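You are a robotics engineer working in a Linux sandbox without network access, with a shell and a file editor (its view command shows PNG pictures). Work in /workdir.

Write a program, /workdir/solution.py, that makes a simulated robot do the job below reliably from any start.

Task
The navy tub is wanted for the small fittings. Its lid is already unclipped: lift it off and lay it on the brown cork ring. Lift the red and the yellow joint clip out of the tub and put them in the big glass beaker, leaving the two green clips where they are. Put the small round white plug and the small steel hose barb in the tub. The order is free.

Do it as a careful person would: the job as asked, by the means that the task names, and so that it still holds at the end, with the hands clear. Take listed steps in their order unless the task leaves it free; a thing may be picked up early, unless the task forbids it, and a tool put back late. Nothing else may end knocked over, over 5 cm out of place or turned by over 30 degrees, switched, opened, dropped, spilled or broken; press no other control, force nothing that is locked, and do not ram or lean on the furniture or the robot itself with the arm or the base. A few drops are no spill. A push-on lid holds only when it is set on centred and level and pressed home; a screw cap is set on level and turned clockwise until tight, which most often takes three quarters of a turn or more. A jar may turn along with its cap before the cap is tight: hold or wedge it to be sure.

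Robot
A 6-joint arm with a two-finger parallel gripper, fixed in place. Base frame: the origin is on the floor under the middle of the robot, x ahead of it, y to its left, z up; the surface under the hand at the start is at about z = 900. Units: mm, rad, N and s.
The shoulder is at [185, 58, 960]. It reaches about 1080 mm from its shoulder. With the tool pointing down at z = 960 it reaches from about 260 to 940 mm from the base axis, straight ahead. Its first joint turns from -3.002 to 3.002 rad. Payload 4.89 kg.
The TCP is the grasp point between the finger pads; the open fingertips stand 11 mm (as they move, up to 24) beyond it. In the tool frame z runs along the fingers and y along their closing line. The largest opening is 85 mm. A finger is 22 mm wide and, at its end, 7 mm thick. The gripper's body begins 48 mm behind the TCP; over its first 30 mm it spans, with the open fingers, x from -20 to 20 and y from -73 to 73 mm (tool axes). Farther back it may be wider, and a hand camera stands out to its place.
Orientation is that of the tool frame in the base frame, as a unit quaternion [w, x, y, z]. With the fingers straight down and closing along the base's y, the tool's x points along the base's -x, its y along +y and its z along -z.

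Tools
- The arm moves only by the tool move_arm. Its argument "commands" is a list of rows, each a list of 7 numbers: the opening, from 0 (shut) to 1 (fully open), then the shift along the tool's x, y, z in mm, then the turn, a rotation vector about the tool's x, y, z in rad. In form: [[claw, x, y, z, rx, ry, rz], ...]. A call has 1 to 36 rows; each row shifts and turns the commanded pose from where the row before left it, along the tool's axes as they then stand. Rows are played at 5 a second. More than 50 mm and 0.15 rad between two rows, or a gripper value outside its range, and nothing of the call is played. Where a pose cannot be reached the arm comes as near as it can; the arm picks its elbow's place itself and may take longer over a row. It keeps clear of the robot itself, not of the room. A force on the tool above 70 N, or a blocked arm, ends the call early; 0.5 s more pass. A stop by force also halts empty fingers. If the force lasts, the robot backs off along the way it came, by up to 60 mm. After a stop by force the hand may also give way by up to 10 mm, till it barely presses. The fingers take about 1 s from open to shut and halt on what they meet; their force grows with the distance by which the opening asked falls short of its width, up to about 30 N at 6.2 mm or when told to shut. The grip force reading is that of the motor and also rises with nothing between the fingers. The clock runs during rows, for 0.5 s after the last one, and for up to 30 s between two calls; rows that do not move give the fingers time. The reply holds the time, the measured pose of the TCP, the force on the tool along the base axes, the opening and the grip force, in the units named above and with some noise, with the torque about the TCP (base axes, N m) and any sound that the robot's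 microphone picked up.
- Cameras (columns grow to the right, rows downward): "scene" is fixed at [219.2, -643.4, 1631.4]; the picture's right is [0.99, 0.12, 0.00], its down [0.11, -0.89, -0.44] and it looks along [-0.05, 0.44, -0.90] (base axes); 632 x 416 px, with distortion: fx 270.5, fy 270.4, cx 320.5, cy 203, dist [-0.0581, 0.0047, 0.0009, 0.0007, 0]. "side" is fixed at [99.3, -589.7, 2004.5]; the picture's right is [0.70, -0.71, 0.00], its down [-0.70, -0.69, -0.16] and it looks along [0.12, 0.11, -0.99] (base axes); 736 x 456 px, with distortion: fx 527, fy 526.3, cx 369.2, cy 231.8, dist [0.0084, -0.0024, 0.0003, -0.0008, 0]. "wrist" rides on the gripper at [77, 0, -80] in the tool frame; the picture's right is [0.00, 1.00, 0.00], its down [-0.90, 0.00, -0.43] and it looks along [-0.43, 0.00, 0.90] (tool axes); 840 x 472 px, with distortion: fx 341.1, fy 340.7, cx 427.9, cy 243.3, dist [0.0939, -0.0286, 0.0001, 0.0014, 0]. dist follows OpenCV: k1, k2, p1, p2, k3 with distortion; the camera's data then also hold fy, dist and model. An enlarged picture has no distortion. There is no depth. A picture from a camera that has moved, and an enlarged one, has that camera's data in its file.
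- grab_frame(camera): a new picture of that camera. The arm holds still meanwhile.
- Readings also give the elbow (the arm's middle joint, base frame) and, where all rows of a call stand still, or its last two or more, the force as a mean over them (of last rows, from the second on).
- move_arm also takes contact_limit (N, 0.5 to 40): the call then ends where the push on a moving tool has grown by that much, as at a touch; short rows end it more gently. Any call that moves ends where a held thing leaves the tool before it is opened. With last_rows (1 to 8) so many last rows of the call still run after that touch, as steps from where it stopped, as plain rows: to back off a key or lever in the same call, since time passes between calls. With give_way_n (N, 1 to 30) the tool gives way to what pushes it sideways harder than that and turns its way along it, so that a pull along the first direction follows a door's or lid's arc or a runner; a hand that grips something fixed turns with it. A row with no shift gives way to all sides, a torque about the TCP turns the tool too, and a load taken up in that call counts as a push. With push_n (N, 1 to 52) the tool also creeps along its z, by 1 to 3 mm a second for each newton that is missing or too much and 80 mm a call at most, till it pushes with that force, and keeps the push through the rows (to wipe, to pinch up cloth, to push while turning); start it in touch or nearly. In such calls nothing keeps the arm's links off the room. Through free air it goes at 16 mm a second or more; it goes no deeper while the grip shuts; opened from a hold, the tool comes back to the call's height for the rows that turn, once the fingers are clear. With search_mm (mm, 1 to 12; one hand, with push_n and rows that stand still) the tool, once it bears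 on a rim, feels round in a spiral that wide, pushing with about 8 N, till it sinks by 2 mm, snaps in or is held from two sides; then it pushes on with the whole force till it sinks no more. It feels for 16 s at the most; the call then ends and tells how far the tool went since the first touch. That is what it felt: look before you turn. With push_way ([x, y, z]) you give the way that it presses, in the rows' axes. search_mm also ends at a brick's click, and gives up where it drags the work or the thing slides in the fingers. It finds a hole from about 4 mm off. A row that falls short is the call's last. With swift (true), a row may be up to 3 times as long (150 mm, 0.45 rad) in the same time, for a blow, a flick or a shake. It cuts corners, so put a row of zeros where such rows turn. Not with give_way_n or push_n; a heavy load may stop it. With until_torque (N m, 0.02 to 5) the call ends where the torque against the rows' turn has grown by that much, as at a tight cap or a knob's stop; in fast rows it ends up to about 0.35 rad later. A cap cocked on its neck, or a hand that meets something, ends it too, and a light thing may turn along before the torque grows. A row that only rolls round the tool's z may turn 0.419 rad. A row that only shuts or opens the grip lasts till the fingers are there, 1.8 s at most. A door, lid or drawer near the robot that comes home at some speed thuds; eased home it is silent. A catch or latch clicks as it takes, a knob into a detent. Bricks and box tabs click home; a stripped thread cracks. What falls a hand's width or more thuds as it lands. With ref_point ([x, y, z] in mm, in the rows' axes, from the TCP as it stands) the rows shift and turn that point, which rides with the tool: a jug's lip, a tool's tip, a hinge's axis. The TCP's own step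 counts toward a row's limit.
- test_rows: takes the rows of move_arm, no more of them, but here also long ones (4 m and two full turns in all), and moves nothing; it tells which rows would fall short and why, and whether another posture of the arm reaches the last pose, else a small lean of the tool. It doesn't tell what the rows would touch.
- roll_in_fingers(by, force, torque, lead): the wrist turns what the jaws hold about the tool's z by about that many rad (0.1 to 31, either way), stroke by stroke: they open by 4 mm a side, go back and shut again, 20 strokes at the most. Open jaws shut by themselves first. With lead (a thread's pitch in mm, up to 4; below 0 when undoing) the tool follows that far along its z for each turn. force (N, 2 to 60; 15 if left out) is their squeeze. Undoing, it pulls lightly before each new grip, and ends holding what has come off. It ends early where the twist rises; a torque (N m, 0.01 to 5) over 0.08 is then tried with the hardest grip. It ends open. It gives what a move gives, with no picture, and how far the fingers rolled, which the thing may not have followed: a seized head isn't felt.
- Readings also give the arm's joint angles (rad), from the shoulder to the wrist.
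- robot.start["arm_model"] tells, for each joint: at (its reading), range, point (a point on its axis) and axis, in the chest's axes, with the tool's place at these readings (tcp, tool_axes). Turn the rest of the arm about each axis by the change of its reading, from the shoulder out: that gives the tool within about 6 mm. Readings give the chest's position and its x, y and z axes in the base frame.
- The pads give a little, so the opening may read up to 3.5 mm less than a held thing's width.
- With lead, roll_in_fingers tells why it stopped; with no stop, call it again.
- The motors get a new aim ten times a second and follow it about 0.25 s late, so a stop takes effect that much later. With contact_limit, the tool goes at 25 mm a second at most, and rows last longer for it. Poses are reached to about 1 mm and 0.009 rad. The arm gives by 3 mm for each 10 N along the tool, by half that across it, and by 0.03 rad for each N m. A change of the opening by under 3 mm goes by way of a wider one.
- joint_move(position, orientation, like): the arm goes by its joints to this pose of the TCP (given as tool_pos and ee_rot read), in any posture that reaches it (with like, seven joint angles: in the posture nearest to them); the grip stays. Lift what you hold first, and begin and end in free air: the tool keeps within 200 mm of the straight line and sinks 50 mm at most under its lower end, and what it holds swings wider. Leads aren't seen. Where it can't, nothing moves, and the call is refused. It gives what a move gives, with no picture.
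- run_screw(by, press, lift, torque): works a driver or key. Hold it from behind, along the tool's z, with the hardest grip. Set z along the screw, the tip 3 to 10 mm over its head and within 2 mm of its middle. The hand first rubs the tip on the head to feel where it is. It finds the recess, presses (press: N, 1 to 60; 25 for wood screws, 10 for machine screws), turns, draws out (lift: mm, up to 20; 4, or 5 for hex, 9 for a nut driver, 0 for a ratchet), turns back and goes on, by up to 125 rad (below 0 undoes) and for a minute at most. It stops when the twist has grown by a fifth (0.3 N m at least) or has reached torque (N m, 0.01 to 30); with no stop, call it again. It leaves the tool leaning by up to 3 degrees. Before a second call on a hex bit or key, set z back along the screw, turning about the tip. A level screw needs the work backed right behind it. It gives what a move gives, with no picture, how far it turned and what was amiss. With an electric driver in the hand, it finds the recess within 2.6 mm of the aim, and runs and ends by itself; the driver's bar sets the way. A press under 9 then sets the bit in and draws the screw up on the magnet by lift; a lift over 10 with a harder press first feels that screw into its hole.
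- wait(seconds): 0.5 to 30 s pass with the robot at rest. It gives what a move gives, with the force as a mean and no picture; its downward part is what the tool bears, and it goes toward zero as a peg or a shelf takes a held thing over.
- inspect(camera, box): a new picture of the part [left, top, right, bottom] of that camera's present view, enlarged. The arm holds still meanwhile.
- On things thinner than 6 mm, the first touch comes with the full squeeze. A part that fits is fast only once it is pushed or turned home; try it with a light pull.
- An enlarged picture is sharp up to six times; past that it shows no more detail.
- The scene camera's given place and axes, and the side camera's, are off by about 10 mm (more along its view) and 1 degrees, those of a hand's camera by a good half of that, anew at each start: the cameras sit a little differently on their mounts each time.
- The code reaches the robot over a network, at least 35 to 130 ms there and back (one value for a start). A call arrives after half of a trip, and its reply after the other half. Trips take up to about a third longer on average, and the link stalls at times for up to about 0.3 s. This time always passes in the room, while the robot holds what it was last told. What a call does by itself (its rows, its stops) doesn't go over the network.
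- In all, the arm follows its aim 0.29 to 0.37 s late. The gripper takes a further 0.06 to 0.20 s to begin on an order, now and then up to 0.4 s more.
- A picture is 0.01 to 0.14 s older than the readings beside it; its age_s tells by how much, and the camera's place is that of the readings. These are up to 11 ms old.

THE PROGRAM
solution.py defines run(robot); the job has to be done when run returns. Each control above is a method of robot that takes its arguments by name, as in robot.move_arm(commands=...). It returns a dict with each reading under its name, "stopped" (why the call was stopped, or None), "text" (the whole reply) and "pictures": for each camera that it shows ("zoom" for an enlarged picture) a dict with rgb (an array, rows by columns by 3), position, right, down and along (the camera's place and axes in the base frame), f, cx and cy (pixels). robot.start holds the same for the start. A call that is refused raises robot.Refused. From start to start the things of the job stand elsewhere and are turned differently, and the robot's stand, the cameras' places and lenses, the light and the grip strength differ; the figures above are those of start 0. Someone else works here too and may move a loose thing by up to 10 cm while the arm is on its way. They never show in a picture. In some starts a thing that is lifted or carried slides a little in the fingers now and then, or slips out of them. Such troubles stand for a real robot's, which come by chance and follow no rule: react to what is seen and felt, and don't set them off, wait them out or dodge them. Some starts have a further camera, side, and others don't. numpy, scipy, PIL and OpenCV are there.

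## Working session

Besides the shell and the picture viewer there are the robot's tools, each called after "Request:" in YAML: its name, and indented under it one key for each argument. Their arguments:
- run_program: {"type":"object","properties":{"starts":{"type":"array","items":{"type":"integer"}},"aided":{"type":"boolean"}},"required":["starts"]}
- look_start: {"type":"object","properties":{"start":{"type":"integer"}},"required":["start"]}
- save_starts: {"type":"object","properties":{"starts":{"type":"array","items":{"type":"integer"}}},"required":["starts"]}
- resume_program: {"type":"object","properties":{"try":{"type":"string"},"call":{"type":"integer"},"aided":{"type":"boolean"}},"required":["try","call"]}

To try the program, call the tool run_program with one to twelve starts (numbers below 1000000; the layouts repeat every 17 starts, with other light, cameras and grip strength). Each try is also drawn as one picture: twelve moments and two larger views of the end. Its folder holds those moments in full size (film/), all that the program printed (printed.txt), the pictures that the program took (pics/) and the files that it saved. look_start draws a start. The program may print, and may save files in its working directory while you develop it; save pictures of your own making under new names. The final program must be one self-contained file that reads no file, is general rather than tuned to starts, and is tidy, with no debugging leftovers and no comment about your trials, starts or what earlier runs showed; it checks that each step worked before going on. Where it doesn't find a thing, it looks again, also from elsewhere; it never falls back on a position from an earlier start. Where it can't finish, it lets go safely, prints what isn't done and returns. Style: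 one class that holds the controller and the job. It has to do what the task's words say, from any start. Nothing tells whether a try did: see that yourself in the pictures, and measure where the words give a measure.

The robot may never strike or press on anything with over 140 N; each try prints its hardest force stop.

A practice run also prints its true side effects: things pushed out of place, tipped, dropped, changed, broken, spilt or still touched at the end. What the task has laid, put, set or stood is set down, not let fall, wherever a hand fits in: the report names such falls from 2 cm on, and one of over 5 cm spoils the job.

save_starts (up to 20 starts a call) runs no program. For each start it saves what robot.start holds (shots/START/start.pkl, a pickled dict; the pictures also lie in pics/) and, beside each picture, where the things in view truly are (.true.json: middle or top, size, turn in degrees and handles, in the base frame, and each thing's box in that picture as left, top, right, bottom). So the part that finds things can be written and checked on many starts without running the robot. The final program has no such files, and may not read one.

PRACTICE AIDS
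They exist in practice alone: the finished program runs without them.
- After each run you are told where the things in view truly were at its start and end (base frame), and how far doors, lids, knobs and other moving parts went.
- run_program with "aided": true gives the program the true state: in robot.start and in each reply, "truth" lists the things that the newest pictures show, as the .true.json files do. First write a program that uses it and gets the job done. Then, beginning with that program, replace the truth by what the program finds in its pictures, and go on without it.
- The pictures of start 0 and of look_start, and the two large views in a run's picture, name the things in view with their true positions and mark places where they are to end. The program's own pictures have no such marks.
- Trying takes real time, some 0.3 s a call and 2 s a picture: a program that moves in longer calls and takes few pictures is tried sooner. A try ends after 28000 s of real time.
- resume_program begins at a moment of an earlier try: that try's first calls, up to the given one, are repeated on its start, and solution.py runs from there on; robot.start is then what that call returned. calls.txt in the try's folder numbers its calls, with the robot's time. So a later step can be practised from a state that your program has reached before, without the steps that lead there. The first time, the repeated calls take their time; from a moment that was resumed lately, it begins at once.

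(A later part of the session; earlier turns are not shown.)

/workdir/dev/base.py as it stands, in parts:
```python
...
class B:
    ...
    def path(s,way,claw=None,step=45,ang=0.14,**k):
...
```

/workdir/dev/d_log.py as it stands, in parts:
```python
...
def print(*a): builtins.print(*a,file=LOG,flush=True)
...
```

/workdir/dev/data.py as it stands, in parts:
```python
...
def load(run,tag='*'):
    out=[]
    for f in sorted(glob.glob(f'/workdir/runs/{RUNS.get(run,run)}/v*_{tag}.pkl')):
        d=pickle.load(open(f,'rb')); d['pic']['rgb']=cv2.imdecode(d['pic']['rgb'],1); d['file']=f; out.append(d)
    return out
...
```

Request:
run_program:
  starts: [2018,2019,2020,2021,2022,2023,2024,2025,2026,2027,2028,2029]

```text
start 2018: the program ran to its end; ended at 213 s after 117 calls; force stops 0; side effects: none; picture: runs/030_start2018/film.png
truly, at the start (base frame, mm): navy tub lid middle [859.0, -15.0, 943.0], turned -90.0 degrees; cork ring middle [581.0, -81.0, 915.0], turned -88.0 degrees; big beaker middle [401.0, -153.0, 960.0], turned -50.0 degrees; white blanking plug middle [404.0, 19.0, 910.0], turned -123.0 degrees; navy clip tub middle [880.0, -13.0, 920.0], turned -87.0 degrees; steel hose barb middle [358.0, 87.0, 913.0], turned -178.0 degrees; yellow vent valve middle [755.0, 253.0, 1259.0], turned to 0.0 degrees (shut 0.0, open 90.0)
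truly, at the end (base frame, mm): navy tub lid middle [580.0, -82.0, 933.0], turned -130.0 degrees; cork ring middle [581.0, -81.0, 915.0], turned -88.0 degrees; joint clip middle [384.0, -164.0, 918.0], turned 8.0 degrees; big beaker middle [401.0, -153.0, 960.0], turned -50.0 degrees; joint clip middle [412.0, -135.0, 916.0], turned -40.0 degrees; white blanking plug middle [914.0, -21.0, 914.0], turned -127.0 degrees; navy clip tub middle [881.0, -13.0, 920.0], turned -87.0 degrees; steel hose barb middle [838.0, 18.0, 917.0], turned -180.0 degrees; marker pen middle [640.0, 180.0, 909.0], turned -65.0 degrees; yellow vent valve middle [755.0, 253.0, 1259.0], turned to 0.0 degrees (shut 0.0, open 90.0)
truly, parts that move: yellow vent valve turns from 0 (shut) to 90 (open) degrees: 0 at the start, 0 to 0 on the way, 0 at the end; red vacuum valve turns from 0 (shut) to 90 (open) degrees: 0 at the start, 0 to 0 on the way, 0 at the end; black joint clamp turns from 0 (shut) to 100 (open) degrees: 0 at the start, 0 to 0 on the way, 0 at the end; joint clamp lock screw turns from 0 (shut) to 180 (open) degrees: 0 at the start, 0 to 0 on the way, 0 at the end; stirrer dial turns from 0 (shut) to 270 (open) degrees: 0 at the start, 0 to 0 on the way, 0 at the end
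The job is done.

start 2019: the program ran to its end; ended at 222 s after 120 calls; force stops 0; side effects: none; picture: runs/030_start2019/film.png
truly, at the start (base frame, mm): navy tub lid middle [561.0, -582.0, 943.0], turned -135.0 degrees; cork ring middle [383.0, -450.0, 915.0], turned -132.0 degrees; big beaker middle [92.0, -554.0, 960.0], turned -36.0 degrees; white blanking plug middle [336.0, -258.0, 910.0], turned -137.0 degrees; navy clip tub middle [578.0, -596.0, 920.0], turned -132.0 degrees; steel hose barb middle [436.0, -310.0, 913.0], turned -51.0 degrees; yellow vent valve middle [677.0, -320.0, 1259.0], turned to 0.0 degrees (shut 0.0, open 90.0)
truly, at the end (base frame, mm): navy tub lid middle [381.0, -453.0, 933.0], turned -114.0 degrees; cork ring middle [383.0, -450.0, 915.0], turned -132.0 degrees; joint clip middle [75.0, -545.0, 916.0], turned 171.0 degrees; big beaker middle [92.0, -554.0, 960.0], turned -36.0 degrees; joint clip middle [94.0, -563.0, 916.0], turned -156.0 degrees; white blanking plug middle [570.0, -575.0, 914.0], turned -144.0 degrees; navy clip tub middle [578.0, -596.0, 920.0], turned -132.0 degrees; steel hose barb middle [595.0, -627.0, 917.0], turned -50.0 degrees; marker pen middle [545.0, -290.0, 909.0], turned -110.0 degrees; yellow vent valve middle [677.0, -320.0, 1259.0], turned to 0.0 degrees (shut 0.0, open 90.0)
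truly, parts that move: yellow vent valve turns from 0 (shut) to 90 (open) degrees: 0 at the start, 0 to 0 on the way, 0 at the end; red vacuum valve turns from 0 (shut) to 90 (open) degrees: 0 at the start, 0 to 0 on the way, 0 at the end; black joint clamp turns from 0 (shut) to 100 (open) degrees: 0 at the start, 0 to 0 on the way, 0 at the end; joint clamp lock screw turns from 0 (shut) to 180 (open) degrees: 0 at the start, 0 to 0 on the way, 0 at the end; stirrer dial turns from 0 (shut) to 270 (open) degrees: 0 at the start, 0 to 0 on the way, 0 at the end; hose flange clamp wing nut turns from 0 (shut) to 180 (open) degrees: -0 at the start, -0 to -0 on the way, -0 at the end; small flange clamp wing nut turns from 0 (shut) to 180 (open) degrees: -0 at the start, -0 to -0 on the way, -0 at the end; big flange clamp turns from 0 (shut) to 60 (open) degrees: -0 at the start, -0 to -0 on the way, -0 at the end
The job is done.

start 2020: the program ran to its end; ended at 268 s after 138 calls; force stops 0; side effects: none; picture: runs/030_start2020/film.png
truly, at the start (base frame, mm): navy tub lid middle [859.0, -15.0, 943.0], turned -90.0 degrees; cork ring middle [713.0, -183.0, 915.0], turned 178.0 degrees; big beaker middle [401.0, -263.0, 960.0], turned -14.0 degrees; white blanking plug middle [528.0, -313.0, 910.0], turned 7.0 degrees; navy clip tub middle [880.0, -13.0, 920.0], turned -87.0 degrees; steel hose barb middle [560.0, 112.0, 913.0], turned -54.0 degrees; yellow vent valve middle [755.0, 253.0, 1259.0], turned to 0.0 degrees (shut 0.0, open 90.0)
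truly, at the end (base frame, mm): navy tub lid middle [707.0, -187.0, 933.0], turned -135.0 degrees; cork ring middle [713.0, -183.0, 915.0], turned 178.0 degrees; joint clip middle [385.0, -262.0, 916.0], turned -70.0 degrees; big beaker middle [401.0, -263.0, 960.0], turned -14.0 degrees; joint clip middle [412.0, -251.0, 913.0], turned 131.0 degrees; white blanking plug middle [925.0, -51.0, 914.0], turned 51.0 degrees; navy clip tub middle [880.0, -13.0, 920.0], turned -87.0 degrees; steel hose barb middle [878.0, -12.0, 917.0], turned -61.0 degrees; marker pen middle [640.0, 180.0, 909.0], turned -65.0 degrees; yellow vent valve middle [755.0, 253.0, 1259.0], turned to 0.0 degrees (shut 0.0, open 90.0)
truly, parts that move: yellow vent valve turns from 0 (shut) to 90 (open) degrees: 0 at the start, 0 to 0 on the way, 0 at the end; red vacuum valve turns from 0 (shut) to 90 (open) degrees: 0 at the start, 0 to 0 on the way, 0 at the end; black joint clamp turns from 0 (shut) to 100 (open) degrees: 0 at the start, 0 to 0 on the way, 0 at the end; joint clamp lock screw turns from 0 (shut) to 180 (open) degrees: 0 at the start, 0 to 0 on the way, 0 at the end; stirrer dial turns from 0 (shut) to 270 (open) degrees: 0 at the start, 0 to 0 on the way, 0 at the end; hose flange clamp wing nut turns from 0 (shut) to 180 (open) degrees: -0 at the start, -0 to -0 on the way, -0 at the end; big flange clamp turns from 0 (shut) to 60 (open) degrees: -0 at the start, -0 to -0 on the way, -0 at the end; mantle heat switch turns from 0 (shut) to 24 (open) degrees: -0 at the start, -0 to -0 on the way, -0 at the end
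Trouble: the plug is not in the fingers.
The job is done.

start 2021: the program ran to its end; ended at 219 s after 120 calls; force stops 0; side effects: none; picture: runs/030_start2021/film.png
truly, at the start (base frame, mm): navy tub lid middle [561.0, -653.0, 943.0], turned -135.0 degrees; cork ring middle [447.0, -559.0, 915.0], turned -149.0 degrees; big beaker middle [56.0, -743.0, 960.0], turned 163.0 degrees; white blanking plug middle [293.0, -474.0, 910.0], turned -96.0 degrees; navy clip tub middle [578.0, -667.0, 920.0], turned -132.0 degrees; steel hose barb middle [373.0, -296.0, 913.0], turned 139.0 degrees; yellow vent valve middle [677.0, -390.0, 1259.0], turned to 0.0 degrees (shut 0.0, open 90.0); red vacuum valve middle [747.0, -393.0, 1268.0], turned to 0.0 degrees (shut 0.0, open 90.0); marker pen middle [544.0, -361.0, 909.0], turned -110.0 degrees
truly, at the end (base frame, mm): navy tub lid middle [442.0, -561.0, 933.0], turned -137.0 degrees; cork ring middle [447.0, -559.0, 915.0], turned -149.0 degrees; joint clip middle [45.0, -726.0, 916.0], turned 114.0 degrees; big beaker middle [56.0, -743.0, 960.0], turned 163.0 degrees; joint clip middle [48.0, -764.0, 919.0], turned 139.0 degrees; white blanking plug middle [571.0, -727.0, 914.0], turned -83.0 degrees; navy clip tub middle [578.0, -667.0, 920.0], turned -132.0 degrees; steel hose barb middle [580.0, -668.0, 917.0], turned 128.0 degrees; marker pen middle [544.0, -361.0, 909.0], turned -110.0 degrees; yellow vent valve middle [677.0, -390.0, 1259.0], turned to 0.0 degrees (shut 0.0, open 90.0)
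truly, parts that move: yellow vent valve turns from 0 (shut) to 90 (open) degrees: 0 at the start, 0 to 0 on the way, 0 at the end; red vacuum valve turns from 0 (shut) to 90 (open) degrees: 0 at the start, 0 to 0 on the way, 0 at the end; black joint clamp turns from 0 (shut) to 100 (open) degrees: 0 at the start, 0 to 0 on the way, 0 at the end; joint clamp lock screw turns from 0 (shut) to 180 (open) degrees: 0 at the start, 0 to 0 on the way, 0 at the end; stirrer dial turns from 0 (shut) to 270 (open) degrees: 0 at the start, 0 to 0 on the way, 0 at the end; hose flange clamp wing nut turns from 0 (shut) to 180 (open) degrees: -0 at the start, -0 to -0 on the way, -0 at the end; big flange clamp turns from 0 (shut) to 60 (open) degrees: -0 at the start, -0 to -0 on the way, -0 at the end; mantle heat switch turns from 0 (shut) to 24 (open) degrees: -0 at the start, -0 to -0 on the way, -0 at the end
The job is done.

start 2022: the program ran to its end; ended at 224 s after 118 calls; force stops 0; side effects: none; picture: runs/030_start2022/film.png
truly, at the start (base frame, mm): navy tub lid middle [561.0, -582.0, 943.0], turned -135.0 degrees; cork ring middle [390.0, -449.0, 915.0], turned 61.0 degrees; big beaker middle [55.0, -659.0, 960.0], turned -26.0 degrees; white blanking plug middle [371.0, -322.0, 910.0], turned 158.0 degrees; navy clip tub middle [578.0, -596.0, 920.0], turned -132.0 degrees; steel hose barb middle [335.0, -191.0, 913.0], turned -92.0 degrees; joint clamp lock screw middle [184.0, -838.0, 1134.0], turned to 0.0 degrees (shut 0.0, open 180.0); black joint clamp middle [205.0, -828.0, 1133.0], turned to 0.0 degrees (shut 0.0, open 100.0); hose flange clamp wing nut middle [220.0, -763.0, 1460.0], turned to -0.0 degrees (shut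 0.0, open 180.0)
truly, at the end (base frame, mm): navy tub lid middle [392.0, -452.0, 933.0], turned -175.0 degrees; cork ring middle [390.0, -449.0, 915.0], turned 61.0 degrees; joint clip middle [47.0, -648.0, 916.0], turned 103.0 degrees; big beaker middle [55.0, -659.0, 960.0], turned -26.0 degrees; joint clip middle [52.0, -661.0, 914.0], turned -75.0 degrees; white blanking plug middle [576.0, -540.0, 914.0], turned 159.0 degrees; navy clip tub middle [578.0, -596.0, 920.0], turned -132.0 degrees; steel hose barb middle [579.0, -597.0, 917.0], turned -110.0 degrees; marker pen middle [545.0, -290.0, 909.0], turned -110.0 degrees; yellow vent valve middle [677.0, -320.0, 1259.0], turned to 0.0 degrees (shut 0.0, open 90.0)
truly, parts that move: joint clamp lock screw turns from 0 (shut) to 180 (open) degrees: 0 at the start, 0 to 0 on the way, 0 at the end; black joint clamp turns from 0 (shut) to 100 (open) degrees: 0 at the start, 0 to 0 on the way, 0 at the end; hose flange clamp wing nut turns from 0 (shut) to 180 (open) degrees: -0 at the start, -0 to -0 on the way, -0 at the end; stirrer dial turns from 0 (shut) to 270 (open) degrees: 0 at the start, 0 to 0 on the way, 0 at the end; yellow vent valve turns from 0 (shut) to 90 (open) degrees: 0 at the start, 0 to 0 on the way, 0 at the end; red vacuum valve turns from 0 (shut) to 90 (open) degrees: 0 at the start, 0 to 0 on the way, 0 at the end; small flange clamp wing nut turns from 0 (shut) to 180 (open) degrees: -0 at the start, -0 to -0 on the way, -0 at the end; big flange clamp turns from 0 (shut) to 60 (open) degrees: -0 at the start, -0 to -0 on the way, -0 at the end
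The job is done.

start 2023: the program ran to its end; ended at 215 s after 117 calls; force stops 0; side effects: none; picture: runs/030_start2023/film.png
truly, at the start (base frame, mm): navy tub lid middle [597.0, -618.0, 943.0], turned -135.0 degrees; cork ring middle [506.0, -481.0, 915.0], turned -70.0 degrees; big beaker middle [19.0, -651.0, 960.0], turned 29.0 degrees; white blanking plug middle [91.0, -479.0, 910.0], turned -92.0 degrees; navy clip tub middle [613.0, -631.0, 920.0], turned -132.0 degrees; steel hose barb middle [252.0, -423.0, 913.0], turned -101.0 degrees; black joint clamp middle [241.0, -863.0, 1133.0], turned to 0.0 degrees (shut 0.0, open 100.0); hose flange clamp wing nut middle [255.0, -798.0, 1460.0], turned to -0.0 degrees (shut 0.0, open 180.0); receiving flask middle [265.0, -891.0, 1059.0], turned -135.0 degrees
truly, at the end (base frame, mm): navy tub lid middle [505.0, -481.0, 933.0], turned -136.0 degrees; cork ring middle [506.0, -481.0, 915.0], turned -70.0 degrees; joint clip middle [35.0, -653.0, 914.0], turned 35.0 degrees; big beaker middle [19.0, -651.0, 960.0], turned 29.0 degrees; joint clip middle [40.0, -647.0, 916.0], turned -127.0 degrees; white blanking plug middle [590.0, -597.0, 914.0], turned -55.0 degrees; navy clip tub middle [613.0, -631.0, 920.0], turned -132.0 degrees; steel hose barb middle [614.0, -634.0, 917.0], turned -100.0 degrees; marker pen middle [580.0, -325.0, 909.0], turned -110.0 degrees; yellow vent valve middle [713.0, -355.0, 1259.0], turned to 0.0 degrees (shut 0.0, open 90.0)
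truly, parts that move: black joint clamp turns from 0 (shut) to 100 (open) degrees: 0 at the start, 0 to 0 on the way, 0 at the end; hose flange clamp wing nut turns from 0 (shut) to 180 (open) degrees: -0 at the start, -0 to -0 on the way, -0 at the end; yellow vent valve turns from 0 (shut) to 90 (open) degrees: 0 at the start, 0 to 0 on the way, 0 at the end; red vacuum valve turns from 0 (shut) to 90 (open) degrees: 0 at the start, 0 to 0 on the way, 0 at the end; stirrer dial turns from 0 (shut) to 270 (open) degrees: 0 at the start, 0 to 0 on the way, 0 at the end; mantle heat switch turns from 0 (shut) to 24 (open) degrees: -0 at the start, -0 to -0 on the way, -0 at the end
The job is done.

start 2024: the program ran to its end; ended at 221 s after 117 calls; force stops 0; side effects: none; picture: runs/030_start2024/film.png
truly, at the start (base frame, mm): navy tub lid middle [561.0, -582.0, 943.0], turned -135.0 degrees; cork ring middle [463.0, -418.0, 915.0], turned 54.0 degrees; big beaker middle [133.0, -523.0, 960.0], turned -43.0 degrees; white blanking plug middle [371.0, -243.0, 910.0], turned 172.0 degrees; navy clip tub middle [578.0, -596.0, 920.0], turned -132.0 degrees; steel hose barb middle [270.0, -409.0, 913.0], turned 71.0 degrees; yellow vent valve middle [677.0, -320.0, 1259.0], turned to 0.0 degrees (shut 0.0, open 90.0); red vacuum valve middle [747.0, -322.0, 1268.0], turned to 0.0 degrees (shut 0.0, open 90.0)
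truly, at the end (base frame, mm): navy tub lid middle [461.0, -419.0, 933.0], turned -135.0 degrees; cork ring middle [463.0, -418.0, 915.0], turned 54.0 degrees; joint clip middle [114.0, -512.0, 918.0], turned -23.0 degrees; big beaker middle [133.0, -523.0, 960.0], turned -43.0 degrees; joint clip middle [144.0, -518.0, 916.0], turned 119.0 degrees; white blanking plug middle [573.0, -539.0, 914.0], turned 162.0 degrees; navy clip tub middle [578.0, -596.0, 920.0], turned -132.0 degrees; steel hose barb middle [578.0, -599.0, 917.0], turned 78.0 degrees; marker pen middle [545.0, -290.0, 909.0], turned -110.0 degrees; yellow vent valve middle [677.0, -320.0, 1259.0], turned to 0.0 degrees (shut 0.0, open 90.0)
truly, parts that move: yellow vent valve turns from 0 (shut) to 90 (open) degrees: 0 at the start, 0 to 0 on the way, 0 at the end; red vacuum valve turns from 0 (shut) to 90 (open) degrees: 0 at the start, 0 to 0 on the way, 0 at the end; black joint clamp turns from 0 (shut) to 100 (open) degrees: 0 at the start, 0 to 0 on the way, 0 at the end; joint clamp lock screw turns from 0 (shut) to 180 (open) degrees: 0 at the start, 0 to 0 on the way, 0 at the end; stirrer dial turns from 0 (shut) to 270 (open) degrees: 0 at the start, 0 to 0 on the way, 0 at the end; mantle heat switch turns from 0 (shut) to 24 (open) degrees: -0 at the start, -0 to -0 on the way, -0 at the end
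The job is done.

start 2025: the program ran to its end; ended at 215 s after 117 calls; force stops 0; side effects: none; picture: runs/030_start2025/film.png
truly, at the start (base frame, mm): navy tub lid middle [809.0, -15.0, 943.0], turned -90.0 degrees; cork ring middle [564.0, -49.0, 915.0], turned 28.0 degrees; big beaker middle [369.0, -202.0, 960.0], turned -33.0 degrees; white blanking plug middle [360.0, -17.0, 910.0], turned 51.0 degrees; navy clip tub middle [830.0, -13.0, 920.0], turned -87.0 degrees; steel hose barb middle [328.0, -104.0, 913.0], turned -112.0 degrees; hose flange clamp wing nut middle [695.0, -384.0, 1460.0], turned to -0.0 degrees (shut 0.0, open 180.0)
truly, at the end (base frame, mm): navy tub lid middle [562.0, -51.0, 933.0], turned -100.0 degrees; cork ring middle [564.0, -49.0, 915.0], turned 28.0 degrees; joint clip middle [381.0, -184.0, 916.0], turned -131.0 degrees; big beaker middle [369.0, -202.0, 960.0], turned -33.0 degrees; joint clip middle [358.0, -211.0, 916.0], turned -133.0 degrees; white blanking plug middle [788.0, 25.0, 914.0], turned 57.0 degrees; navy clip tub middle [830.0, -13.0, 920.0], turned -87.0 degrees; steel hose barb middle [830.0, -13.0, 917.0], turned -93.0 degrees; marker pen middle [590.0, 180.0, 909.0], turned -65.0 degrees; yellow vent valve middle [705.0, 253.0, 1259.0], turned to 0.0 degrees (shut 0.0, open 90.0); joint clip middle [808.0, -74.0, 913.0], turned 120.0 degrees
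truly, parts that move: hose flange clamp wing nut turns from 0 (shut) to 180 (open) degrees: -0 at the start, -0 to -0 on the way, -0 at the end; yellow vent valve turns from 0 (shut) to 90 (open) degrees: 0 at the start, 0 to 0 on the way, 0 at the end; red vacuum valve turns from 0 (shut) to 90 (open) degrees: 0 at the start, 0 to 0 on the way, 0 at the end; black joint clamp turns from 0 (shut) to 100 (open) degrees: 0 at the start, 0 to 0 on the way, 0 at the end; joint clamp lock screw turns from 0 (shut) to 180 (open) degrees: 0 at the start, 0 to 0 on the way, 0 at the end; stirrer dial turns from 0 (shut) to 270 (open) degrees: 0 at the start, 0 to 0 on the way, 0 at the end; small flange clamp wing nut turns from 0 (shut) to 180 (open) degrees: -0 at the start, -0 to -0 on the way, -0 at the end; big flange clamp turns from 0 (shut) to 60 (open) degrees: -0 at the start, -0 to -0 on the way, -0 at the end
The job is done.

start 2026: the program ran to its end; ended at 266 s after 138 calls; force stops 0; side effects: none; picture: runs/030_start2026/film.png
truly, at the start (base frame, mm): navy tub lid middle [561.0, -653.0, 943.0], turned -135.0 degrees; cork ring middle [333.0, -641.0, 915.0], turned 18.0 degrees; big beaker middle [128.0, -538.0, 960.0], turned -33.0 degrees; white blanking plug middle [221.0, -292.0, 910.0], turned -75.0 degrees; navy clip tub middle [578.0, -667.0, 920.0], turned -132.0 degrees; steel hose barb middle [396.0, -386.0, 913.0], turned -44.0 degrees; yellow vent valve middle [677.0, -390.0, 1259.0], turned to 0.0 degrees (shut 0.0, open 90.0); red vacuum valve middle [747.0, -393.0, 1268.0], turned to 0.0 degrees (shut 0.0, open 90.0); marker pen middle [545.0, -361.0, 909.0], turned -110.0 degrees
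truly, at the end (base frame, mm): navy tub lid middle [329.0, -641.0, 933.0], turned -150.0 degrees; cork ring middle [333.0, -641.0, 915.0], turned 18.0 degrees; joint clip middle [120.0, -519.0, 918.0], turned -36.0 degrees; big beaker middle [128.0, -538.0, 960.0], turned -33.0 degrees; joint clip middle [116.0, -549.0, 913.0], turned -110.0 degrees; white blanking plug middle [581.0, -724.0, 914.0], turned -66.0 degrees; navy clip tub middle [579.0, -668.0, 920.0], turned -132.0 degrees; steel hose barb middle [571.0, -637.0, 917.0], turned -51.0 degrees; marker pen middle [545.0, -361.0, 909.0], turned -110.0 degrees; yellow vent valve middle [677.0, -390.0, 1259.0], turned to 0.0 degrees (shut 0.0, open 90.0)
truly, parts that move: yellow vent valve turns from 0 (shut) to 90 (open) degrees: 0 at the start, 0 to 0 on the way, 0 at the end; red vacuum valve turns from 0 (shut) to 90 (open) degrees: 0 at the start, 0 to 0 on the way, 0 at the end; black joint clamp turns from 0 (shut) to 100 (open) degrees: 0 at the start, 0 to 0 on the way, 0 at the end; joint clamp lock screw turns from 0 (shut) to 180 (open) degrees: 0 at the start, 0 to 0 on the way, 0 at the end; stirrer dial turns from 0 (shut) to 270 (open) degrees: 0 at the start, 0 to 0 on the way, 0 at the end; mantle heat switch turns from 0 (shut) to 24 (open) degrees: -0 at the start, -0 to -0 on the way, -0 at the end
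Trouble: the yellow clip is not in the fingers.
The job is done.

start 2027: the program ran to its end; ended at 218 s after 117 calls; force stops 0; side effects: none; picture: runs/030_start2027/film.png
truly, at the start (base frame, mm): navy tub lid middle [597.0, -618.0, 943.0], turned -135.0 degrees; cork ring middle [423.0, -499.0, 915.0], turned 38.0 degrees; big beaker middle [135.0, -487.0, 960.0], turned -108.0 degrees; white blanking plug middle [277.0, -334.0, 910.0], turned -177.0 degrees; navy clip tub middle [613.0, -631.0, 920.0], turned -132.0 degrees; steel hose barb middle [293.0, -219.0, 913.0], turned -3.0 degrees; yellow vent valve middle [713.0, -355.0, 1259.0], turned to 0.0 degrees (shut 0.0, open 90.0); red vacuum valve middle [782.0, -357.0, 1268.0], turned to 0.0 degrees (shut 0.0, open 90.0); lab towel middle [685.0, -48.0, 903.0], its own corners [[486.0, -86.0, 901.0], [491.0, -88.0, 903.0], [495.0, -82.0, 904.0], [498.0, -79.0, 906.0]], 27% lying open; marker pen middle [580.0, -325.0, 909.0], turned -110.0 degrees
truly, at the end (base frame, mm): navy tub lid middle [421.0, -499.0, 933.0], turned -135.0 degrees; cork ring middle [423.0, -499.0, 915.0], turned 38.0 degrees; joint clip middle [117.0, -492.0, 916.0], turned 128.0 degrees; big beaker middle [135.0, -487.0, 960.0], turned -108.0 degrees; joint clip middle [136.0, -496.0, 914.0], turned -80.0 degrees; white blanking plug middle [583.0, -603.0, 914.0], turned -168.0 degrees; navy clip tub middle [613.0, -632.0, 920.0], turned -132.0 degrees; steel hose barb middle [616.0, -632.0, 917.0], turned 6.0 degrees; marker pen middle [580.0, -325.0, 909.0], turned -110.0 degrees; yellow vent valve middle [713.0, -355.0, 1259.0], turned to 0.0 degrees (shut 0.0, open 90.0)
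truly, parts that move: yellow vent valve turns from 0 (shut) to 90 (open) degrees: 0 at the start, 0 to 0 on the way, 0 at the end; red vacuum valve turns from 0 (shut) to 90 (open) degrees: 0 at the start, 0 to 0 on the way, 0 at the end; black joint clamp turns from 0 (shut) to 100 (open) degrees: 0 at the start, 0 to 0 on the way, 0 at the end; joint clamp lock screw turns from 0 (shut) to 180 (open) degrees: 0 at the start, 0 to 0 on the way, 0 at the end; stirrer dial turns from 0 (shut) to 270 (open) degrees: 0 at the start, 0 to 0 on the way, 0 at the end; mantle heat switch turns from 0 (shut) to 24 (open) degrees: -0 at the start, -0 to -0 on the way, -0 at the end
The job is done.

start 2028: the program ran to its end; ended at 236 s after 121 calls; force stops 0; side effects: none; picture: runs/030_start2028/film.png
truly, at the start (base frame, mm): navy tub lid middle [597.0, -618.0, 943.0], turned -135.0 degrees; cork ring middle [346.0, -472.0, 915.0], turned -156.0 degrees; big beaker middle [137.0, -647.0, 960.0], turned -129.0 degrees; white blanking plug middle [272.0, -208.0, 910.0], turned 62.0 degrees; navy clip tub middle [613.0, -631.0, 920.0], turned -132.0 degrees; steel hose barb middle [422.0, -248.0, 913.0], turned 20.0 degrees
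truly, at the end (base frame, mm): navy tub lid middle [343.0, -472.0, 933.0], turned -145.0 degrees; cork ring middle [346.0, -472.0, 915.0], turned -156.0 degrees; joint clip middle [108.0, -645.0, 916.0], turned -99.0 degrees; big beaker middle [137.0, -647.0, 960.0], turned -129.0 degrees; joint clip middle [138.0, -640.0, 916.0], turned -113.0 degrees; white blanking plug middle [588.0, -595.0, 914.0], turned 57.0 degrees; navy clip tub middle [613.0, -631.0, 920.0], turned -132.0 degrees; steel hose barb middle [614.0, -632.0, 917.0], turned 11.0 degrees; marker pen middle [580.0, -325.0, 909.0], turned -110.0 degrees; yellow vent valve middle [713.0, -355.0, 1259.0], turned to 0.0 degrees (shut 0.0, open 90.0)
truly, parts that move: yellow vent valve turns from 0 (shut) to 90 (open) degrees: 0 at the start, 0 to 0 on the way, 0 at the end; red vacuum valve turns from 0 (shut) to 90 (open) degrees: 0 at the start, 0 to 0 on the way, 0 at the end; black joint clamp turns from 0 (shut) to 100 (open) degrees: 0 at the start, 0 to 0 on the way, 0 at the end; joint clamp lock screw turns from 0 (shut) to 180 (open) degrees: 0 at the start, 0 to 0 on the way, 0 at the end; stirrer dial turns from 0 (shut) to 270 (open) degrees: 0 at the start, 0 to 0 on the way, 0 at the end; small flange clamp wing nut turns from 0 (shut) to 180 (open) degrees: -0 at the start, -0 to -0 on the way, -0 at the end; big flange clamp turns from 0 (shut) to 60 (open) degrees: -0 at the start, -0 to -0 on the way, -0 at the end; mantle heat switch turns from 0 (shut) to 24 (open) degrees: -0 at the start, -0 to -0 on the way, -0 at the end
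The job is done.

start 2029: the program ran to its end; ended at 219 s after 117 calls; force stops 0; side effects: none; picture: runs/030_start2029/film.png
truly, at the start (base frame, mm): navy tub lid middle [597.0, -618.0, 943.0], turned -135.0 degrees; cork ring middle [504.0, -514.0, 915.0], turned 45.0 degrees; big beaker middle [287.0, -518.0, 960.0], turned 80.0 degrees; white blanking plug middle [351.0, -421.0, 910.0], turned 23.0 degrees; navy clip tub middle [613.0, -631.0, 920.0], turned -132.0 degrees; steel hose barb middle [417.0, -284.0, 913.0], turned 48.0 degrees; yellow vent valve middle [713.0, -355.0, 1259.0], turned to 0.0 degrees (shut 0.0, open 90.0)
truly, at the end (base frame, mm): navy tub lid middle [496.0, -502.0, 933.0], turned -141.0 degrees; cork ring middle [504.0, -514.0, 915.0], turned 45.0 degrees; joint clip middle [285.0, -502.0, 913.0], turned 104.0 degrees; big beaker middle [287.0, -518.0, 960.0], turned 80.0 degrees; joint clip middle [309.0, -515.0, 918.0], turned -145.0 degrees; white blanking plug middle [601.0, -691.0, 914.0], turned 43.0 degrees; navy clip tub middle [614.0, -632.0, 920.0], turned -132.0 degrees; steel hose barb middle [615.0, -631.0, 917.0], turned 36.0 degrees; marker pen middle [580.0, -325.0, 909.0], turned -110.0 degrees; yellow vent valve middle [713.0, -355.0, 1259.0], turned to 0.0 degrees (shut 0.0, open 90.0)
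truly, parts that move: yellow vent valve turns from 0 (shut) to 90 (open) degrees: 0 at the start, 0 to 0 on the way, 0 at the end; red vacuum valve turns from 0 (shut) to 90 (open) degrees: 0 at the start, 0 to 0 on the way, 0 at the end; black joint clamp turns from 0 (shut) to 100 (open) degrees: 0 at the start, 0 to 0 on the way, 0 at the end; hose flange clamp wing nut turns from 0 (shut) to 180 (open) degrees: -0 at the start, -0 to -0 on the way, -0 at the end; stirrer dial turns from 0 (shut) to 270 (open) degrees: 0 at the start, 0 to 0 on the way, 0 at the end
The job is done.
```

```bash
cd /workdir && python dev/endsheet2.py runs/030_* ; grep -H Trouble runs/030_*/printed.txt; cat dev/endsheet2.py | head -50
```

```text
runs/030_start2020/printed.txt:Trouble: the plug is not in the fingers.
runs/030_start2026/printed.txt:Trouble: the yellow clip is not in the fingers.
"""End sheet from a run's own pictures: the last close view of the beaker, of the tub, and the last film frame."""
import sys,glob,json,cv2,numpy as np,os
rows=[]
for r in sys.argv[1:]:
    def info(f): return json.load(open(f.replace('.png','.json')))
    zooms=[f for f in sorted(glob.glob(r+'/pics/*_zoom.png')) if abs(info(f)['position'][2]-1090)<6 or info(f)['position'][2]>1120]
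    def red(f):
        h=cv2.cvtColor(cv2.imread(f),cv2.COLOR_BGR2HSV); return (((h[...,0]<6)|(h[...,0]>170)|((h[...,0]>16)&(h[...,0]<31)))&(h[...,1]>160)&(h[...,2]>50)).mean()
    zooms=[f for f in sorted(glob.glob(r+'/pics/*_zoom.png')) if red(f)>0.01]
    def tub(f):
        h=cv2.cvtColor(cv2.imread(f),cv2.COLOR_BGR2HSV); return ((h[...,0]>42)&(h[...,0]<80)&(h[...,1]>110)&(h[...,2]>40)).mean()>0.003 and ((h[...,0]>105)&(h[...,0]<133)&(h[...,1]>110)).mean()>0.15
    t=[f for f in sorted(glob.glob(r+'/pics/*_wrist.png')) if tub(f)][-1]
    film=sorted(glob.glob(r+'/film/*.png'))[-1]
    ims=[cv2.resize((255*(cv2.imread(f)/255)**0.8).astype(np.uint8),(260,160),interpolation=cv2.INTER_AREA) for f in (zooms[-1],t,film)]
    im=np.hstack(ims); cv2.putText(im,os.path.basename(r),(3,14),0,0.5,(0,255,0),1); rows.append(im)
if len(rows)%2: rows.append(rows[0]*0)
cv2.imwrite('/workdir/dev/t.png',np.vstack([np.hstack(rows[k:k+2]) for k in range(0,len(rows),2)]))
```

View /workdir/dev/t.png

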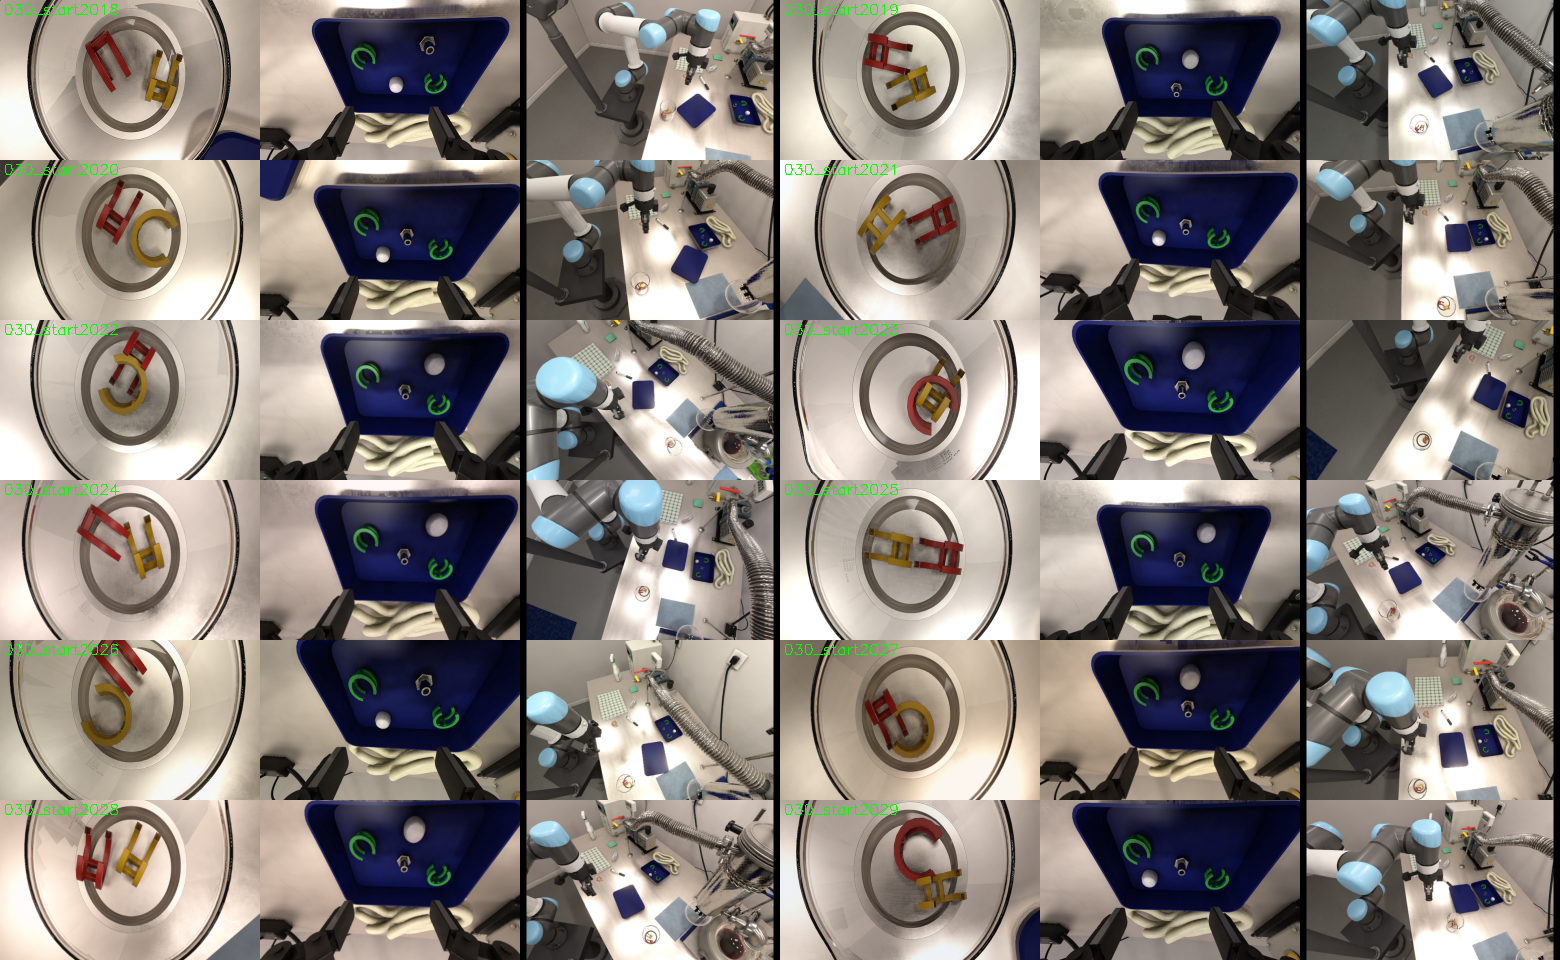

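```bash
cd /workdir && grep -n "not in the fingers" -B28 -A6 solution.py | sed -n 1,110p; ls runs/030_start2020; head -5 runs/030_start2020/calls.txt
```

```text
1046-            return False
1047-        self.things["ring"] = found
1048-        return True
1049-
1050-    def lift_lid(self):
1051-        """Pinches the lid's edge and raises it.  Returns the hold and the poses that led there."""
1052-        self.opening = PINCH_OPEN
1053-        self.take_posture(True)
1054-        hold, pitch = self.plan_lifting()
1055-        self.travel(self.lifting_poses(self.things["lid"], hold, pitch)[0])
1056-        views = [self.look()]
1057-        former = self.things["lid"]
1058-        lid = self.settle(views, former)
1059-        if lid["share"] < 0.55 or apart(lid["pos"], former["pos"]) > 15:
1060-            raise Trouble("the lid is not where it was")
1061-        if self.ring_has_moved(self.find_ring(views, self.things["ring"]["pos"], 110)):
1062-            raise Trouble("the ring is not where it was")
1063-        self.need("lid", dict(former, pos=0.25 * former["pos"] + 0.75 * lid["pos"]))
1064-        poses = hover, before, around, closed, tilted, raised = self.lifting_poses(self.things["lid"], hold, pitch)
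1065-        self.move(self.between(self.aim, before, 0.6), step=25)
1066-        if self.feel(before, around) > 4:
1067-            self.move(before, hover, step=12)
1068-            raise Trouble("the hand met something on its way to the lid's edge")
1069-        self.opening = 15
1070-        self.move(closed, step=5)
1071-        self.opening = 0
1072-        self.move(tilted, raised, step=22)
1073-        if not 3 < self.width < 10:
1074:            raise Trouble("the lid is not in the fingers")
1075-        flat = self.pinch_pose(np.array([-LID[1], hold[0], 0]), 0.0, hold, 0.0, LID[3])
1076-        rim = (outline(LID, 28) + UP * 3 - flat[0]) @ flat[1]
1077-        self.load = np.column_stack([rim, np.full(len(rim), 4.0)])
1078-        return hold, poses
1079-
1080-    def lay_lid(self, hold, yaw):
--
1144-        thing, best = self.things[name], (-np.inf, None, None, None)
1145-        middle, width = thing["pos"] + UP * thing["size"][3] / 2, 2 * thing["size"][0]
1146-        for swing, tilt in product(np.radians(sorted(range(-120, 121, 15), key=abs)), (0.0, 0.3, -0.3, 0.6, -0.6)):
1147-            rot = self.upright(middle + UP * 15, swing)[1] @ turn([0, 1, 0], tilt)
1148-            repeats = sum(abs(swing - former) < 0.4 for former in self.tried[name])
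1149-            for spare in (22, 16, 10):
1150-                cost = abs(swing) + abs(tilt) * 12 + abs(rot[2, 1]) * 15 - spare * 0.25 + repeats
1151-                if 8 - cost > best[0]:
1152-                    pose = self.grounded(middle, rot, (width, width + spare), thing["pos"][2])
1153-                    way = [self.over(pose, distance) for distance in (0, 15, 40, 66)]
1154-                    gap = min(self.clearance(way, width + spare, False, (name,)), 8)
1155-                    cost += np.clip(4 - self.clutter_gap(pose, width + spare), 0, 6)
1156-                    if gap > -3 and gap - cost > best[0]:
1157-                        best = (gap - cost, pose, width + spare, swing)
1158-        if best[1] is None:
1159-            raise Trouble(f"the {name} is hemmed in")
1160-        self.tried[name].append(best[3])
1161-        return best[1:3]
1162-
1163-    def holding(self):
1164-        if len(self.load):
1165-            self.grip(0)
1166-            if self.width < 3:
1167-                self.load = NO_LOAD
1168-        return len(self.load) > 0
1169-
1170-    def check_hold(self, name):
1171-        if self.width < 3:
1172:            raise Trouble(f"the {name} is not in the fingers")
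1173-
1174-    def pick(self, name):
1175-        """Takes a small thing up.  Returns the pose in which it was gripped."""
1176-        pose, self.opening = self.plan_grasp(name)
1177-        self.travel(self.over(pose))
1178-        pos = self.things[name]["pos"]
calls.txt
film
film.png
pics
printed.txt
solution.py
1 0.1 s grab_frame
2 0.2 s grab_frame
3 0.4 s grab_frame
4 3.1 s move_arm
5 3.3 s grab_frame
```

```bash
cd /workdir && sed -n 1174,1334p solution.py; for r in 029_start2008 029_start2016 030_start2020 030_start2026; do echo == $r; cat runs/$r/printed.txt; ls runs/$r/pics/*.png | wc -l; done
```

```text
    def pick(self, name):
        """Takes a small thing up.  Returns the pose in which it was gripped."""
        pose, self.opening = self.plan_grasp(name)
        self.travel(self.over(pose))
        pos = self.things[name]["pos"]
        if name in CLIPS:
            places = self.find_clips(self.look(), name, plan_grid(pos, 70, 1.0), plan_radii(70, 1.0) < 45)
            if not places or apart(places[0], pos) > 10:
                raise Trouble(f"the {name} is not where it was")
            pose = (pose[0] + places[0] - pos, pose[1])
        self.move(self.over(pose, 50), step=15)
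        if self.feel(pose) > 5:
            self.move(self.over(pose), step=15)
            raise Trouble(f"the fingers met something on their way down to the {name}")
        self.grip(0)
        del self.things[name]
        self.load = np.array([[0, 0, (pos + UP * 12 - self.pos) @ self.rot[:, 2], 14.0]])
        self.move(self.over(pose), step=15)
        self.check_hold(name)
        return pose

    def release(self, spare):
        self.grip(self.width + spare)
        self.load = NO_LOAD

    def set_down(self, pose):
        """From over this pose, stands the held thing on the floor there and draws back.

        The hand eases off first, so that the opening fingers do not rub on the floor.
        """
        self.move(self.over(pose, 45), step=15)
        self.feel(self.over(pose, 12), self.over(pose, -4), step=3)
        self.play([(self.aim[0] + UP * (1.5 + 6 * abs(pose[1][2, 1])), self.aim[1])])
        self.release(12)
        self.move(self.over(pose), step=12)

    def put_in_beaker(self, name):
        """Lets the clip go as deep in the beaker as the hand fits."""
        balls = self.hand_balls(self.width + 6)
        wide = balls[np.hypot(balls[:, 0], balls[:, 1]) + balls[:, 3] > BEAKER_BORE - 2]
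        lowest = (wide[:, 2] + wide[:, 3]).max() + 2

        def over_rim(height):
            return self.upright(self.things["beaker"]["pos"] + UP * (BEAKER[3] + height))

        def find():
            return self.find_beaker([self.look()], self.things["beaker"]["pos"], 130)

        found = self.things["beaker"]
        for _ in range(5):
            self.travel(over_rim(65 if found else 130), step=30)
            found = find()
            if found is None or self.need("beaker", found) > 8:
                continue
            self.check_hold(name)
            above = over_rim(65)
            self.move(above, over_rim(48), step=15)
            if self.feel(over_rim(lowest)) < 12:
                found = find()
                if found and self.need("beaker", found) < 10:
                    self.release(6)
                    self.play([self.aim] * 2)
                    return self.move(above, step=12)
            self.move(above, step=15)
        raise Trouble("the hand does not get into the beaker")

    def free_spot(self):
        """The pose that stands the held thing on the tub's floor with the most room."""
        tub, best = self.things["tub"], (-np.inf, None)
        floor = tub["pos"][2] + TUB_FLOOR
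        for x, y, swing in product(range(-40, 41, 10), range(-60, 61, 10), np.radians([0, 40, -40])):
            spot = at_height(tub["pos"] + turn(UP, tub["yaw"]) @ (x, y, 0), floor + 12)
            cost = np.hypot(x, y) * 0.04 + x * 0.02 + abs(swing) * 2
            if 15 - cost > best[0]:
                pose = self.grounded(spot, self.upright(spot + UP * 12, swing)[1], (self.width,), floor)
                gap = min(self.clearance([self.over(pose, d) for d in (0, 25, 66)], self.width + 12, False), 15)
                if gap - cost > best[0]:
                    best = (gap - cost, pose)
        return best[1]

    def put_in_tub(self, name):
        pose = self.free_spot()
        self.travel(self.over(pose), step=30)
        if self.need("tub", self.find_navy([self.look()], self.things["tub"], 120, self.things["lid"])) > 10:
            raise Trouble("the tub is not where it was")
        self.check_hold(name)
        self.set_down(pose)

    def carry(self, name):
        """Takes a small thing to its place and looks for it there; where that fails, it goes back."""
        put, check = ((self.put_in_beaker, self.look_in_beaker) if name in CLIPS else
                      (self.put_in_tub, self.look_in_tub))
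        pose = self.pick(name)
        try:
            put(name)
        except Trouble:
            if self.holding():
                self.travel(self.over(pose), step=30)
                self.set_down(pose)
            raise
        check()

    # ------------------------------------------------------------------ the job

    def work(self, number):
        """One round: looks the bench over, and tries once each step that can be done now."""
        self.take_stock(number)
        if self.covered:
            return self.move_lid()
        untried = {*CLIPS, *FITTINGS}
        for name in CLIPS:
            if name not in self.done:
                self.look_in_tub()
                if name in self.things:
                    untried.remove(name)
                    self.attempt(self.carry, name)
                else:
                    self.attempt(self.look_in_beaker)
        self.look_in_tub()
        for spot in [name for name in self.things if name.startswith("spot")]:
            name = untried - self.done and self.attempt(self.identify, spot)
            if name:
                untried.discard(name)
                self.attempt(self.carry, name)

    def let_go(self):
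        """Lowers whatever is still held onto what is below it, and frees the hand."""
        if self.holding():
            start = self.aim
            self.feel((at_height(start[0], BENCH), start[1]))
            self.release(20)
            self.move(self.over(self.aim, 30), self.over(start, 30), step=15)

    def attempt(self, step, *arguments):
        """Runs a step.  If it fails, or a fit breaks down on a poor picture, the hand is freed."""
        try:
            return step(*arguments)
        except (Trouble, self.robot.Refused, ValueError, ArithmeticError) as trouble:
            print(f"Trouble: {trouble}.")
        if step != self.let_go:
            self.attempt(self.let_go)
        return None

    def withdraw(self):
        if self.site is not None:
            self.travel(self.open_air(self.flipped))

    def do(self):
        """Works in rounds till all is done, or till several rounds in a row have brought nothing."""
        number = 0
        while len(self.done) < len(STEPS) and self.idle < 6 and number < 20:
            before = len(self.done)
            self.attempt(self.work, number)
            number, self.idle = number + 1, 0 if len(self.done) > before else self.idle + 1
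        self.attempt(self.withdraw)
        left = [text for name, text in STEPS.items() if name not in self.done]
        print("Not done: " + "; ".join(left) + "." if left else "The job is done.")


def run(robot):
    Job(robot).do()
== 029_start2008
Trouble: the plug is not in the fingers.
The job is done.
48
== 029_start2016
Trouble: the barb is not in the fingers.
The job is done.
48
== 030_start2020
Trouble: the plug is not in the fingers.
The job is done.
48
== 030_start2026
Trouble: the yellow clip is not in the fingers.
The job is done.
48
```

```bash
cd /workdir && cat > dev/wsheet.py <<'E'
import sys,glob,cv2,numpy as np,os,json
r=sys.argv[1]
fs=sorted(glob.glob(r+'/pics/*_wrist.png'))
print(r,[ (os.path.basename(f)[:3],[int(v) for v in json.load(open(f.replace('.png','.json')))['position']]) for f in fs])
E
for r in 029_start2008 029_start2016 030_start2020 030_start2026 030_start2025; do python dev/wsheet.py runs/$r; done
```

```text
runs/029_start2008 [('000', [233, 231, 1379]), ('002', [233, 231, 1379]), ('005', [281, 174, 1280]), ('008', [396, 70, 1210]), ('010', [281, -125, 1279]), ('013', [408, -291, 1209]), ('015', [341, -397, 1249]), ('021', [659, 97, 1076]), ('029', [453, 92, 1042]), ('032', [454, 94, 981]), ('043', [267, 192, 1281]), ('046', [387, 82, 1210]), ('048', [263, -108, 1280]), ('051', [380, -279, 1210]), ('053', [320, -379, 1250]), ('056', [749, -28, 1075]), ('058', [760, -31, 1071]), ('066', [305, -161, 1165]), ('069', [305, -161, 1086]), ('075', [371, -204, 1170]), ('079', [746, -31, 1074]), ('082', [732, 5, 1077]), ('089', [305, -161, 1164]), ('093', [306, -161, 1084]), ('098', [370, -203, 1168]), ('102', [749, -34, 1076]), ('104', [325, -105, 1131]), ('114', [754, -14, 1078]), ('122', [747, -33, 1074]), ('124', [357, -14, 1129]), ('135',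 [297, 154, 1278]), ('137', [403, 49, 1210]), ('139', [280, -141, 1280]), ('141', [402, -315, 1209]), ('144', [324, -417, 1249]), ('146', [747, -32, 1075]), ('149', [400, 21, 1130]), ('158', [771, -20, 1066]), ('165', [746, -32, 1074])]
runs/029_start2016 [('000', [261, 294, 1380]), ('002', [260, 295, 1380]), ('005', [351, 281, 1280]), ('008', [454, 164, 1210]), ('010', [317, -16, 1279]), ('013', [425, -196, 1210]), ('015', [348, -293, 1251]), ('021', [706, 130, 1074]), ('029', [521, 58, 1043]), ('032', [522, 58, 981]), ('043', [311, 229, 1277]), ('046', [433, 120, 1212]), ('048', [319, -75, 1279]), ('051', [438, -240, 1210]), ('053', [382, -343, 1251]), ('056', [787, 20, 1054]), ('058', [785, 14, 1054]), ('067', [314, -181, 1168]), ('070', [314, -179, 1085]), ('077', [378, -224, 1170]), ('080', [786, 15, 1057]), ('083', [765, 52, 1067]), ('090', [313, -176, 1165]), ('094', [314, -179, 1086]), ('100', [377, -225, 1170]), ('103', [785, 15, 1055]), ('106', [446, 21, 1129]), ('116', [357, -15, 1129]), ('126', [767, 41, 1065]), ('134', [786, 16, 1056]), ('136', [343, 189, 1281]), ('139', [451, 86, 1209]), ('141', [336, -108, 1280]), ('143', [464, -277, 1209]), ('145', [390, -382, 1248]), ('148', [782, 19, 1053]), ('150', [438, 77, 1131]), ('159', [784, -4, 1048]), ('167', [783, 18, 1056])]
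runs/030_start2020 [('000', [308, 47, 1396]), ('002', [308, 47, 1396]), ('005', [325, 174, 1280]), ('008', [439, 67, 1209]), ('010', [320, -126, 1279]), ('013', [444, -296, 1209]), ('015', [377, -399, 1249]), ('021', [688, 62, 1087]), ('029', [648, -17, 1048]), ('032', [648, -17, 987]), ('043', [310, 188, 1279]), ('046', [431, 79, 1210]), ('048', [310, -112, 1280]), ('051', [429, -282, 1210]), ('053', [369, -384, 1249]), ('056', [784, -28, 1056]), ('058', [782, -28, 1054]), ('066', [341, -217, 1165]), ('070', [342, -216, 1085]), ('076', [402, -262, 1169]), ('080', [783, -30, 1057]), ('082', [764, 5, 1067]), ('090', [340, -216, 1164]), ('093', [343, -215, 1086]), ('099', [404, -262, 1170]), ('103', [783, -30, 1057]), ('105', [557, 111, 1127]), ('115', [775, -10, 1063]), ('123', [783, -30, 1055]), ('125', [526, -313, 1131]), ('136', [343, 148, 1281]), ('138', [445, 46, 1209]), ('140', [326, -146, 1280]), ('142', [455, -317, 1210]), ('145', [376, -420, 1249]), ('147', [782, -28, 1057]), ('150', [540, -252, 1126]), ('159', [792, -43, 1045]), ('167', [781, -30, 1055])]
runs/030_start2026 [('000', [301, -376, 1329]), ('002', [301, -376, 1329]), ('005', [325, -137, 1280]), ('008', [329, -293, 1209]), ('010', [109, -345, 1280]), ('013', [74, -553, 1208]), ('015', [-43, -575, 1251]), ('021', [522, -473, 1076]), ('029', [343, -468, 1042]), ('032', [342, -468, 982]), ('043', [320, -119, 1280]), ('046', [327, -282, 1210]), ('048', [106, -333, 1280]), ('051', [69, -538, 1209]), ('053', [-43, -567, 1249]), ('056', [500, -603, 1046]), ('058', [499, -591, 1043]), ('066', [119, -460, 1164]), ('070', [120, -460, 1087]), ('076', [131, -537, 1169]), ('079', [497, -605, 1049]), ('082', [513, -555, 1062]), ('090', [493, -605, 1045]), ('093', [398, -383, 1131]), ('102', [508, -552, 1064]), ('111',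 [498, -609, 1047]), ('113', [222, -287, 1128]), ('123', [498, -608, 1029]), ('131', [497, -607, 1045]), ('133', [313, -169, 1279]), ('136', [316, -319, 1211]), ('138', [93, -369, 1279]), ('140', [62, -578, 1208]), ('142', [-65, -598, 1249]), ('145', [495, -606, 1049]), ('147', [456, -674, 1070]), ('154', [121, -461, 1165]), ('157', [120, -462, 1084]), ('163', [133, -536, 1169]), ('166', [493, -606, 1048])]
runs/030_start2025 [('000', [297, -103, 1405]), ('002', [297, -103, 1405]), ('005', [279, 167, 1280]), ('008', [393, 62, 1210]), ('010', [276, -132, 1279]), ('013', [400, -300, 1209]), ('015', [332, -405, 1249]), ('021', [672, 100, 1064]), ('029', [459, 78, 1037]), ('032', [460, 77, 977]), ('043', [261, 190, 1280]), ('046', [381, 80, 1210]), ('048', [259, -112, 1280]), ('051', [379, -282, 1210]), ('053', [319, -382, 1249]), ('056', [748, -26, 1075]), ('058', [761, -28, 1070]), ('066', [306, -161, 1166]), ('070', [306, -160, 1086]), ('076', [370, -201, 1169]), ('079', [748, -30, 1074]), ('082', [732, 7, 1075]), ('089', [306, -160, 1164]), ('093', [306, -161, 1085]), ('099', [370, -202, 1169]), ('102', [747, -31, 1073]), ('105', [328, -104, 1129]), ('114', [752, -12, 1076]), ('123', [749, -31, 1074]), ('125', [355, -13, 1130]), ('135', [712, 23, 1077]), ('143', [748, -31, 1074])]
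```

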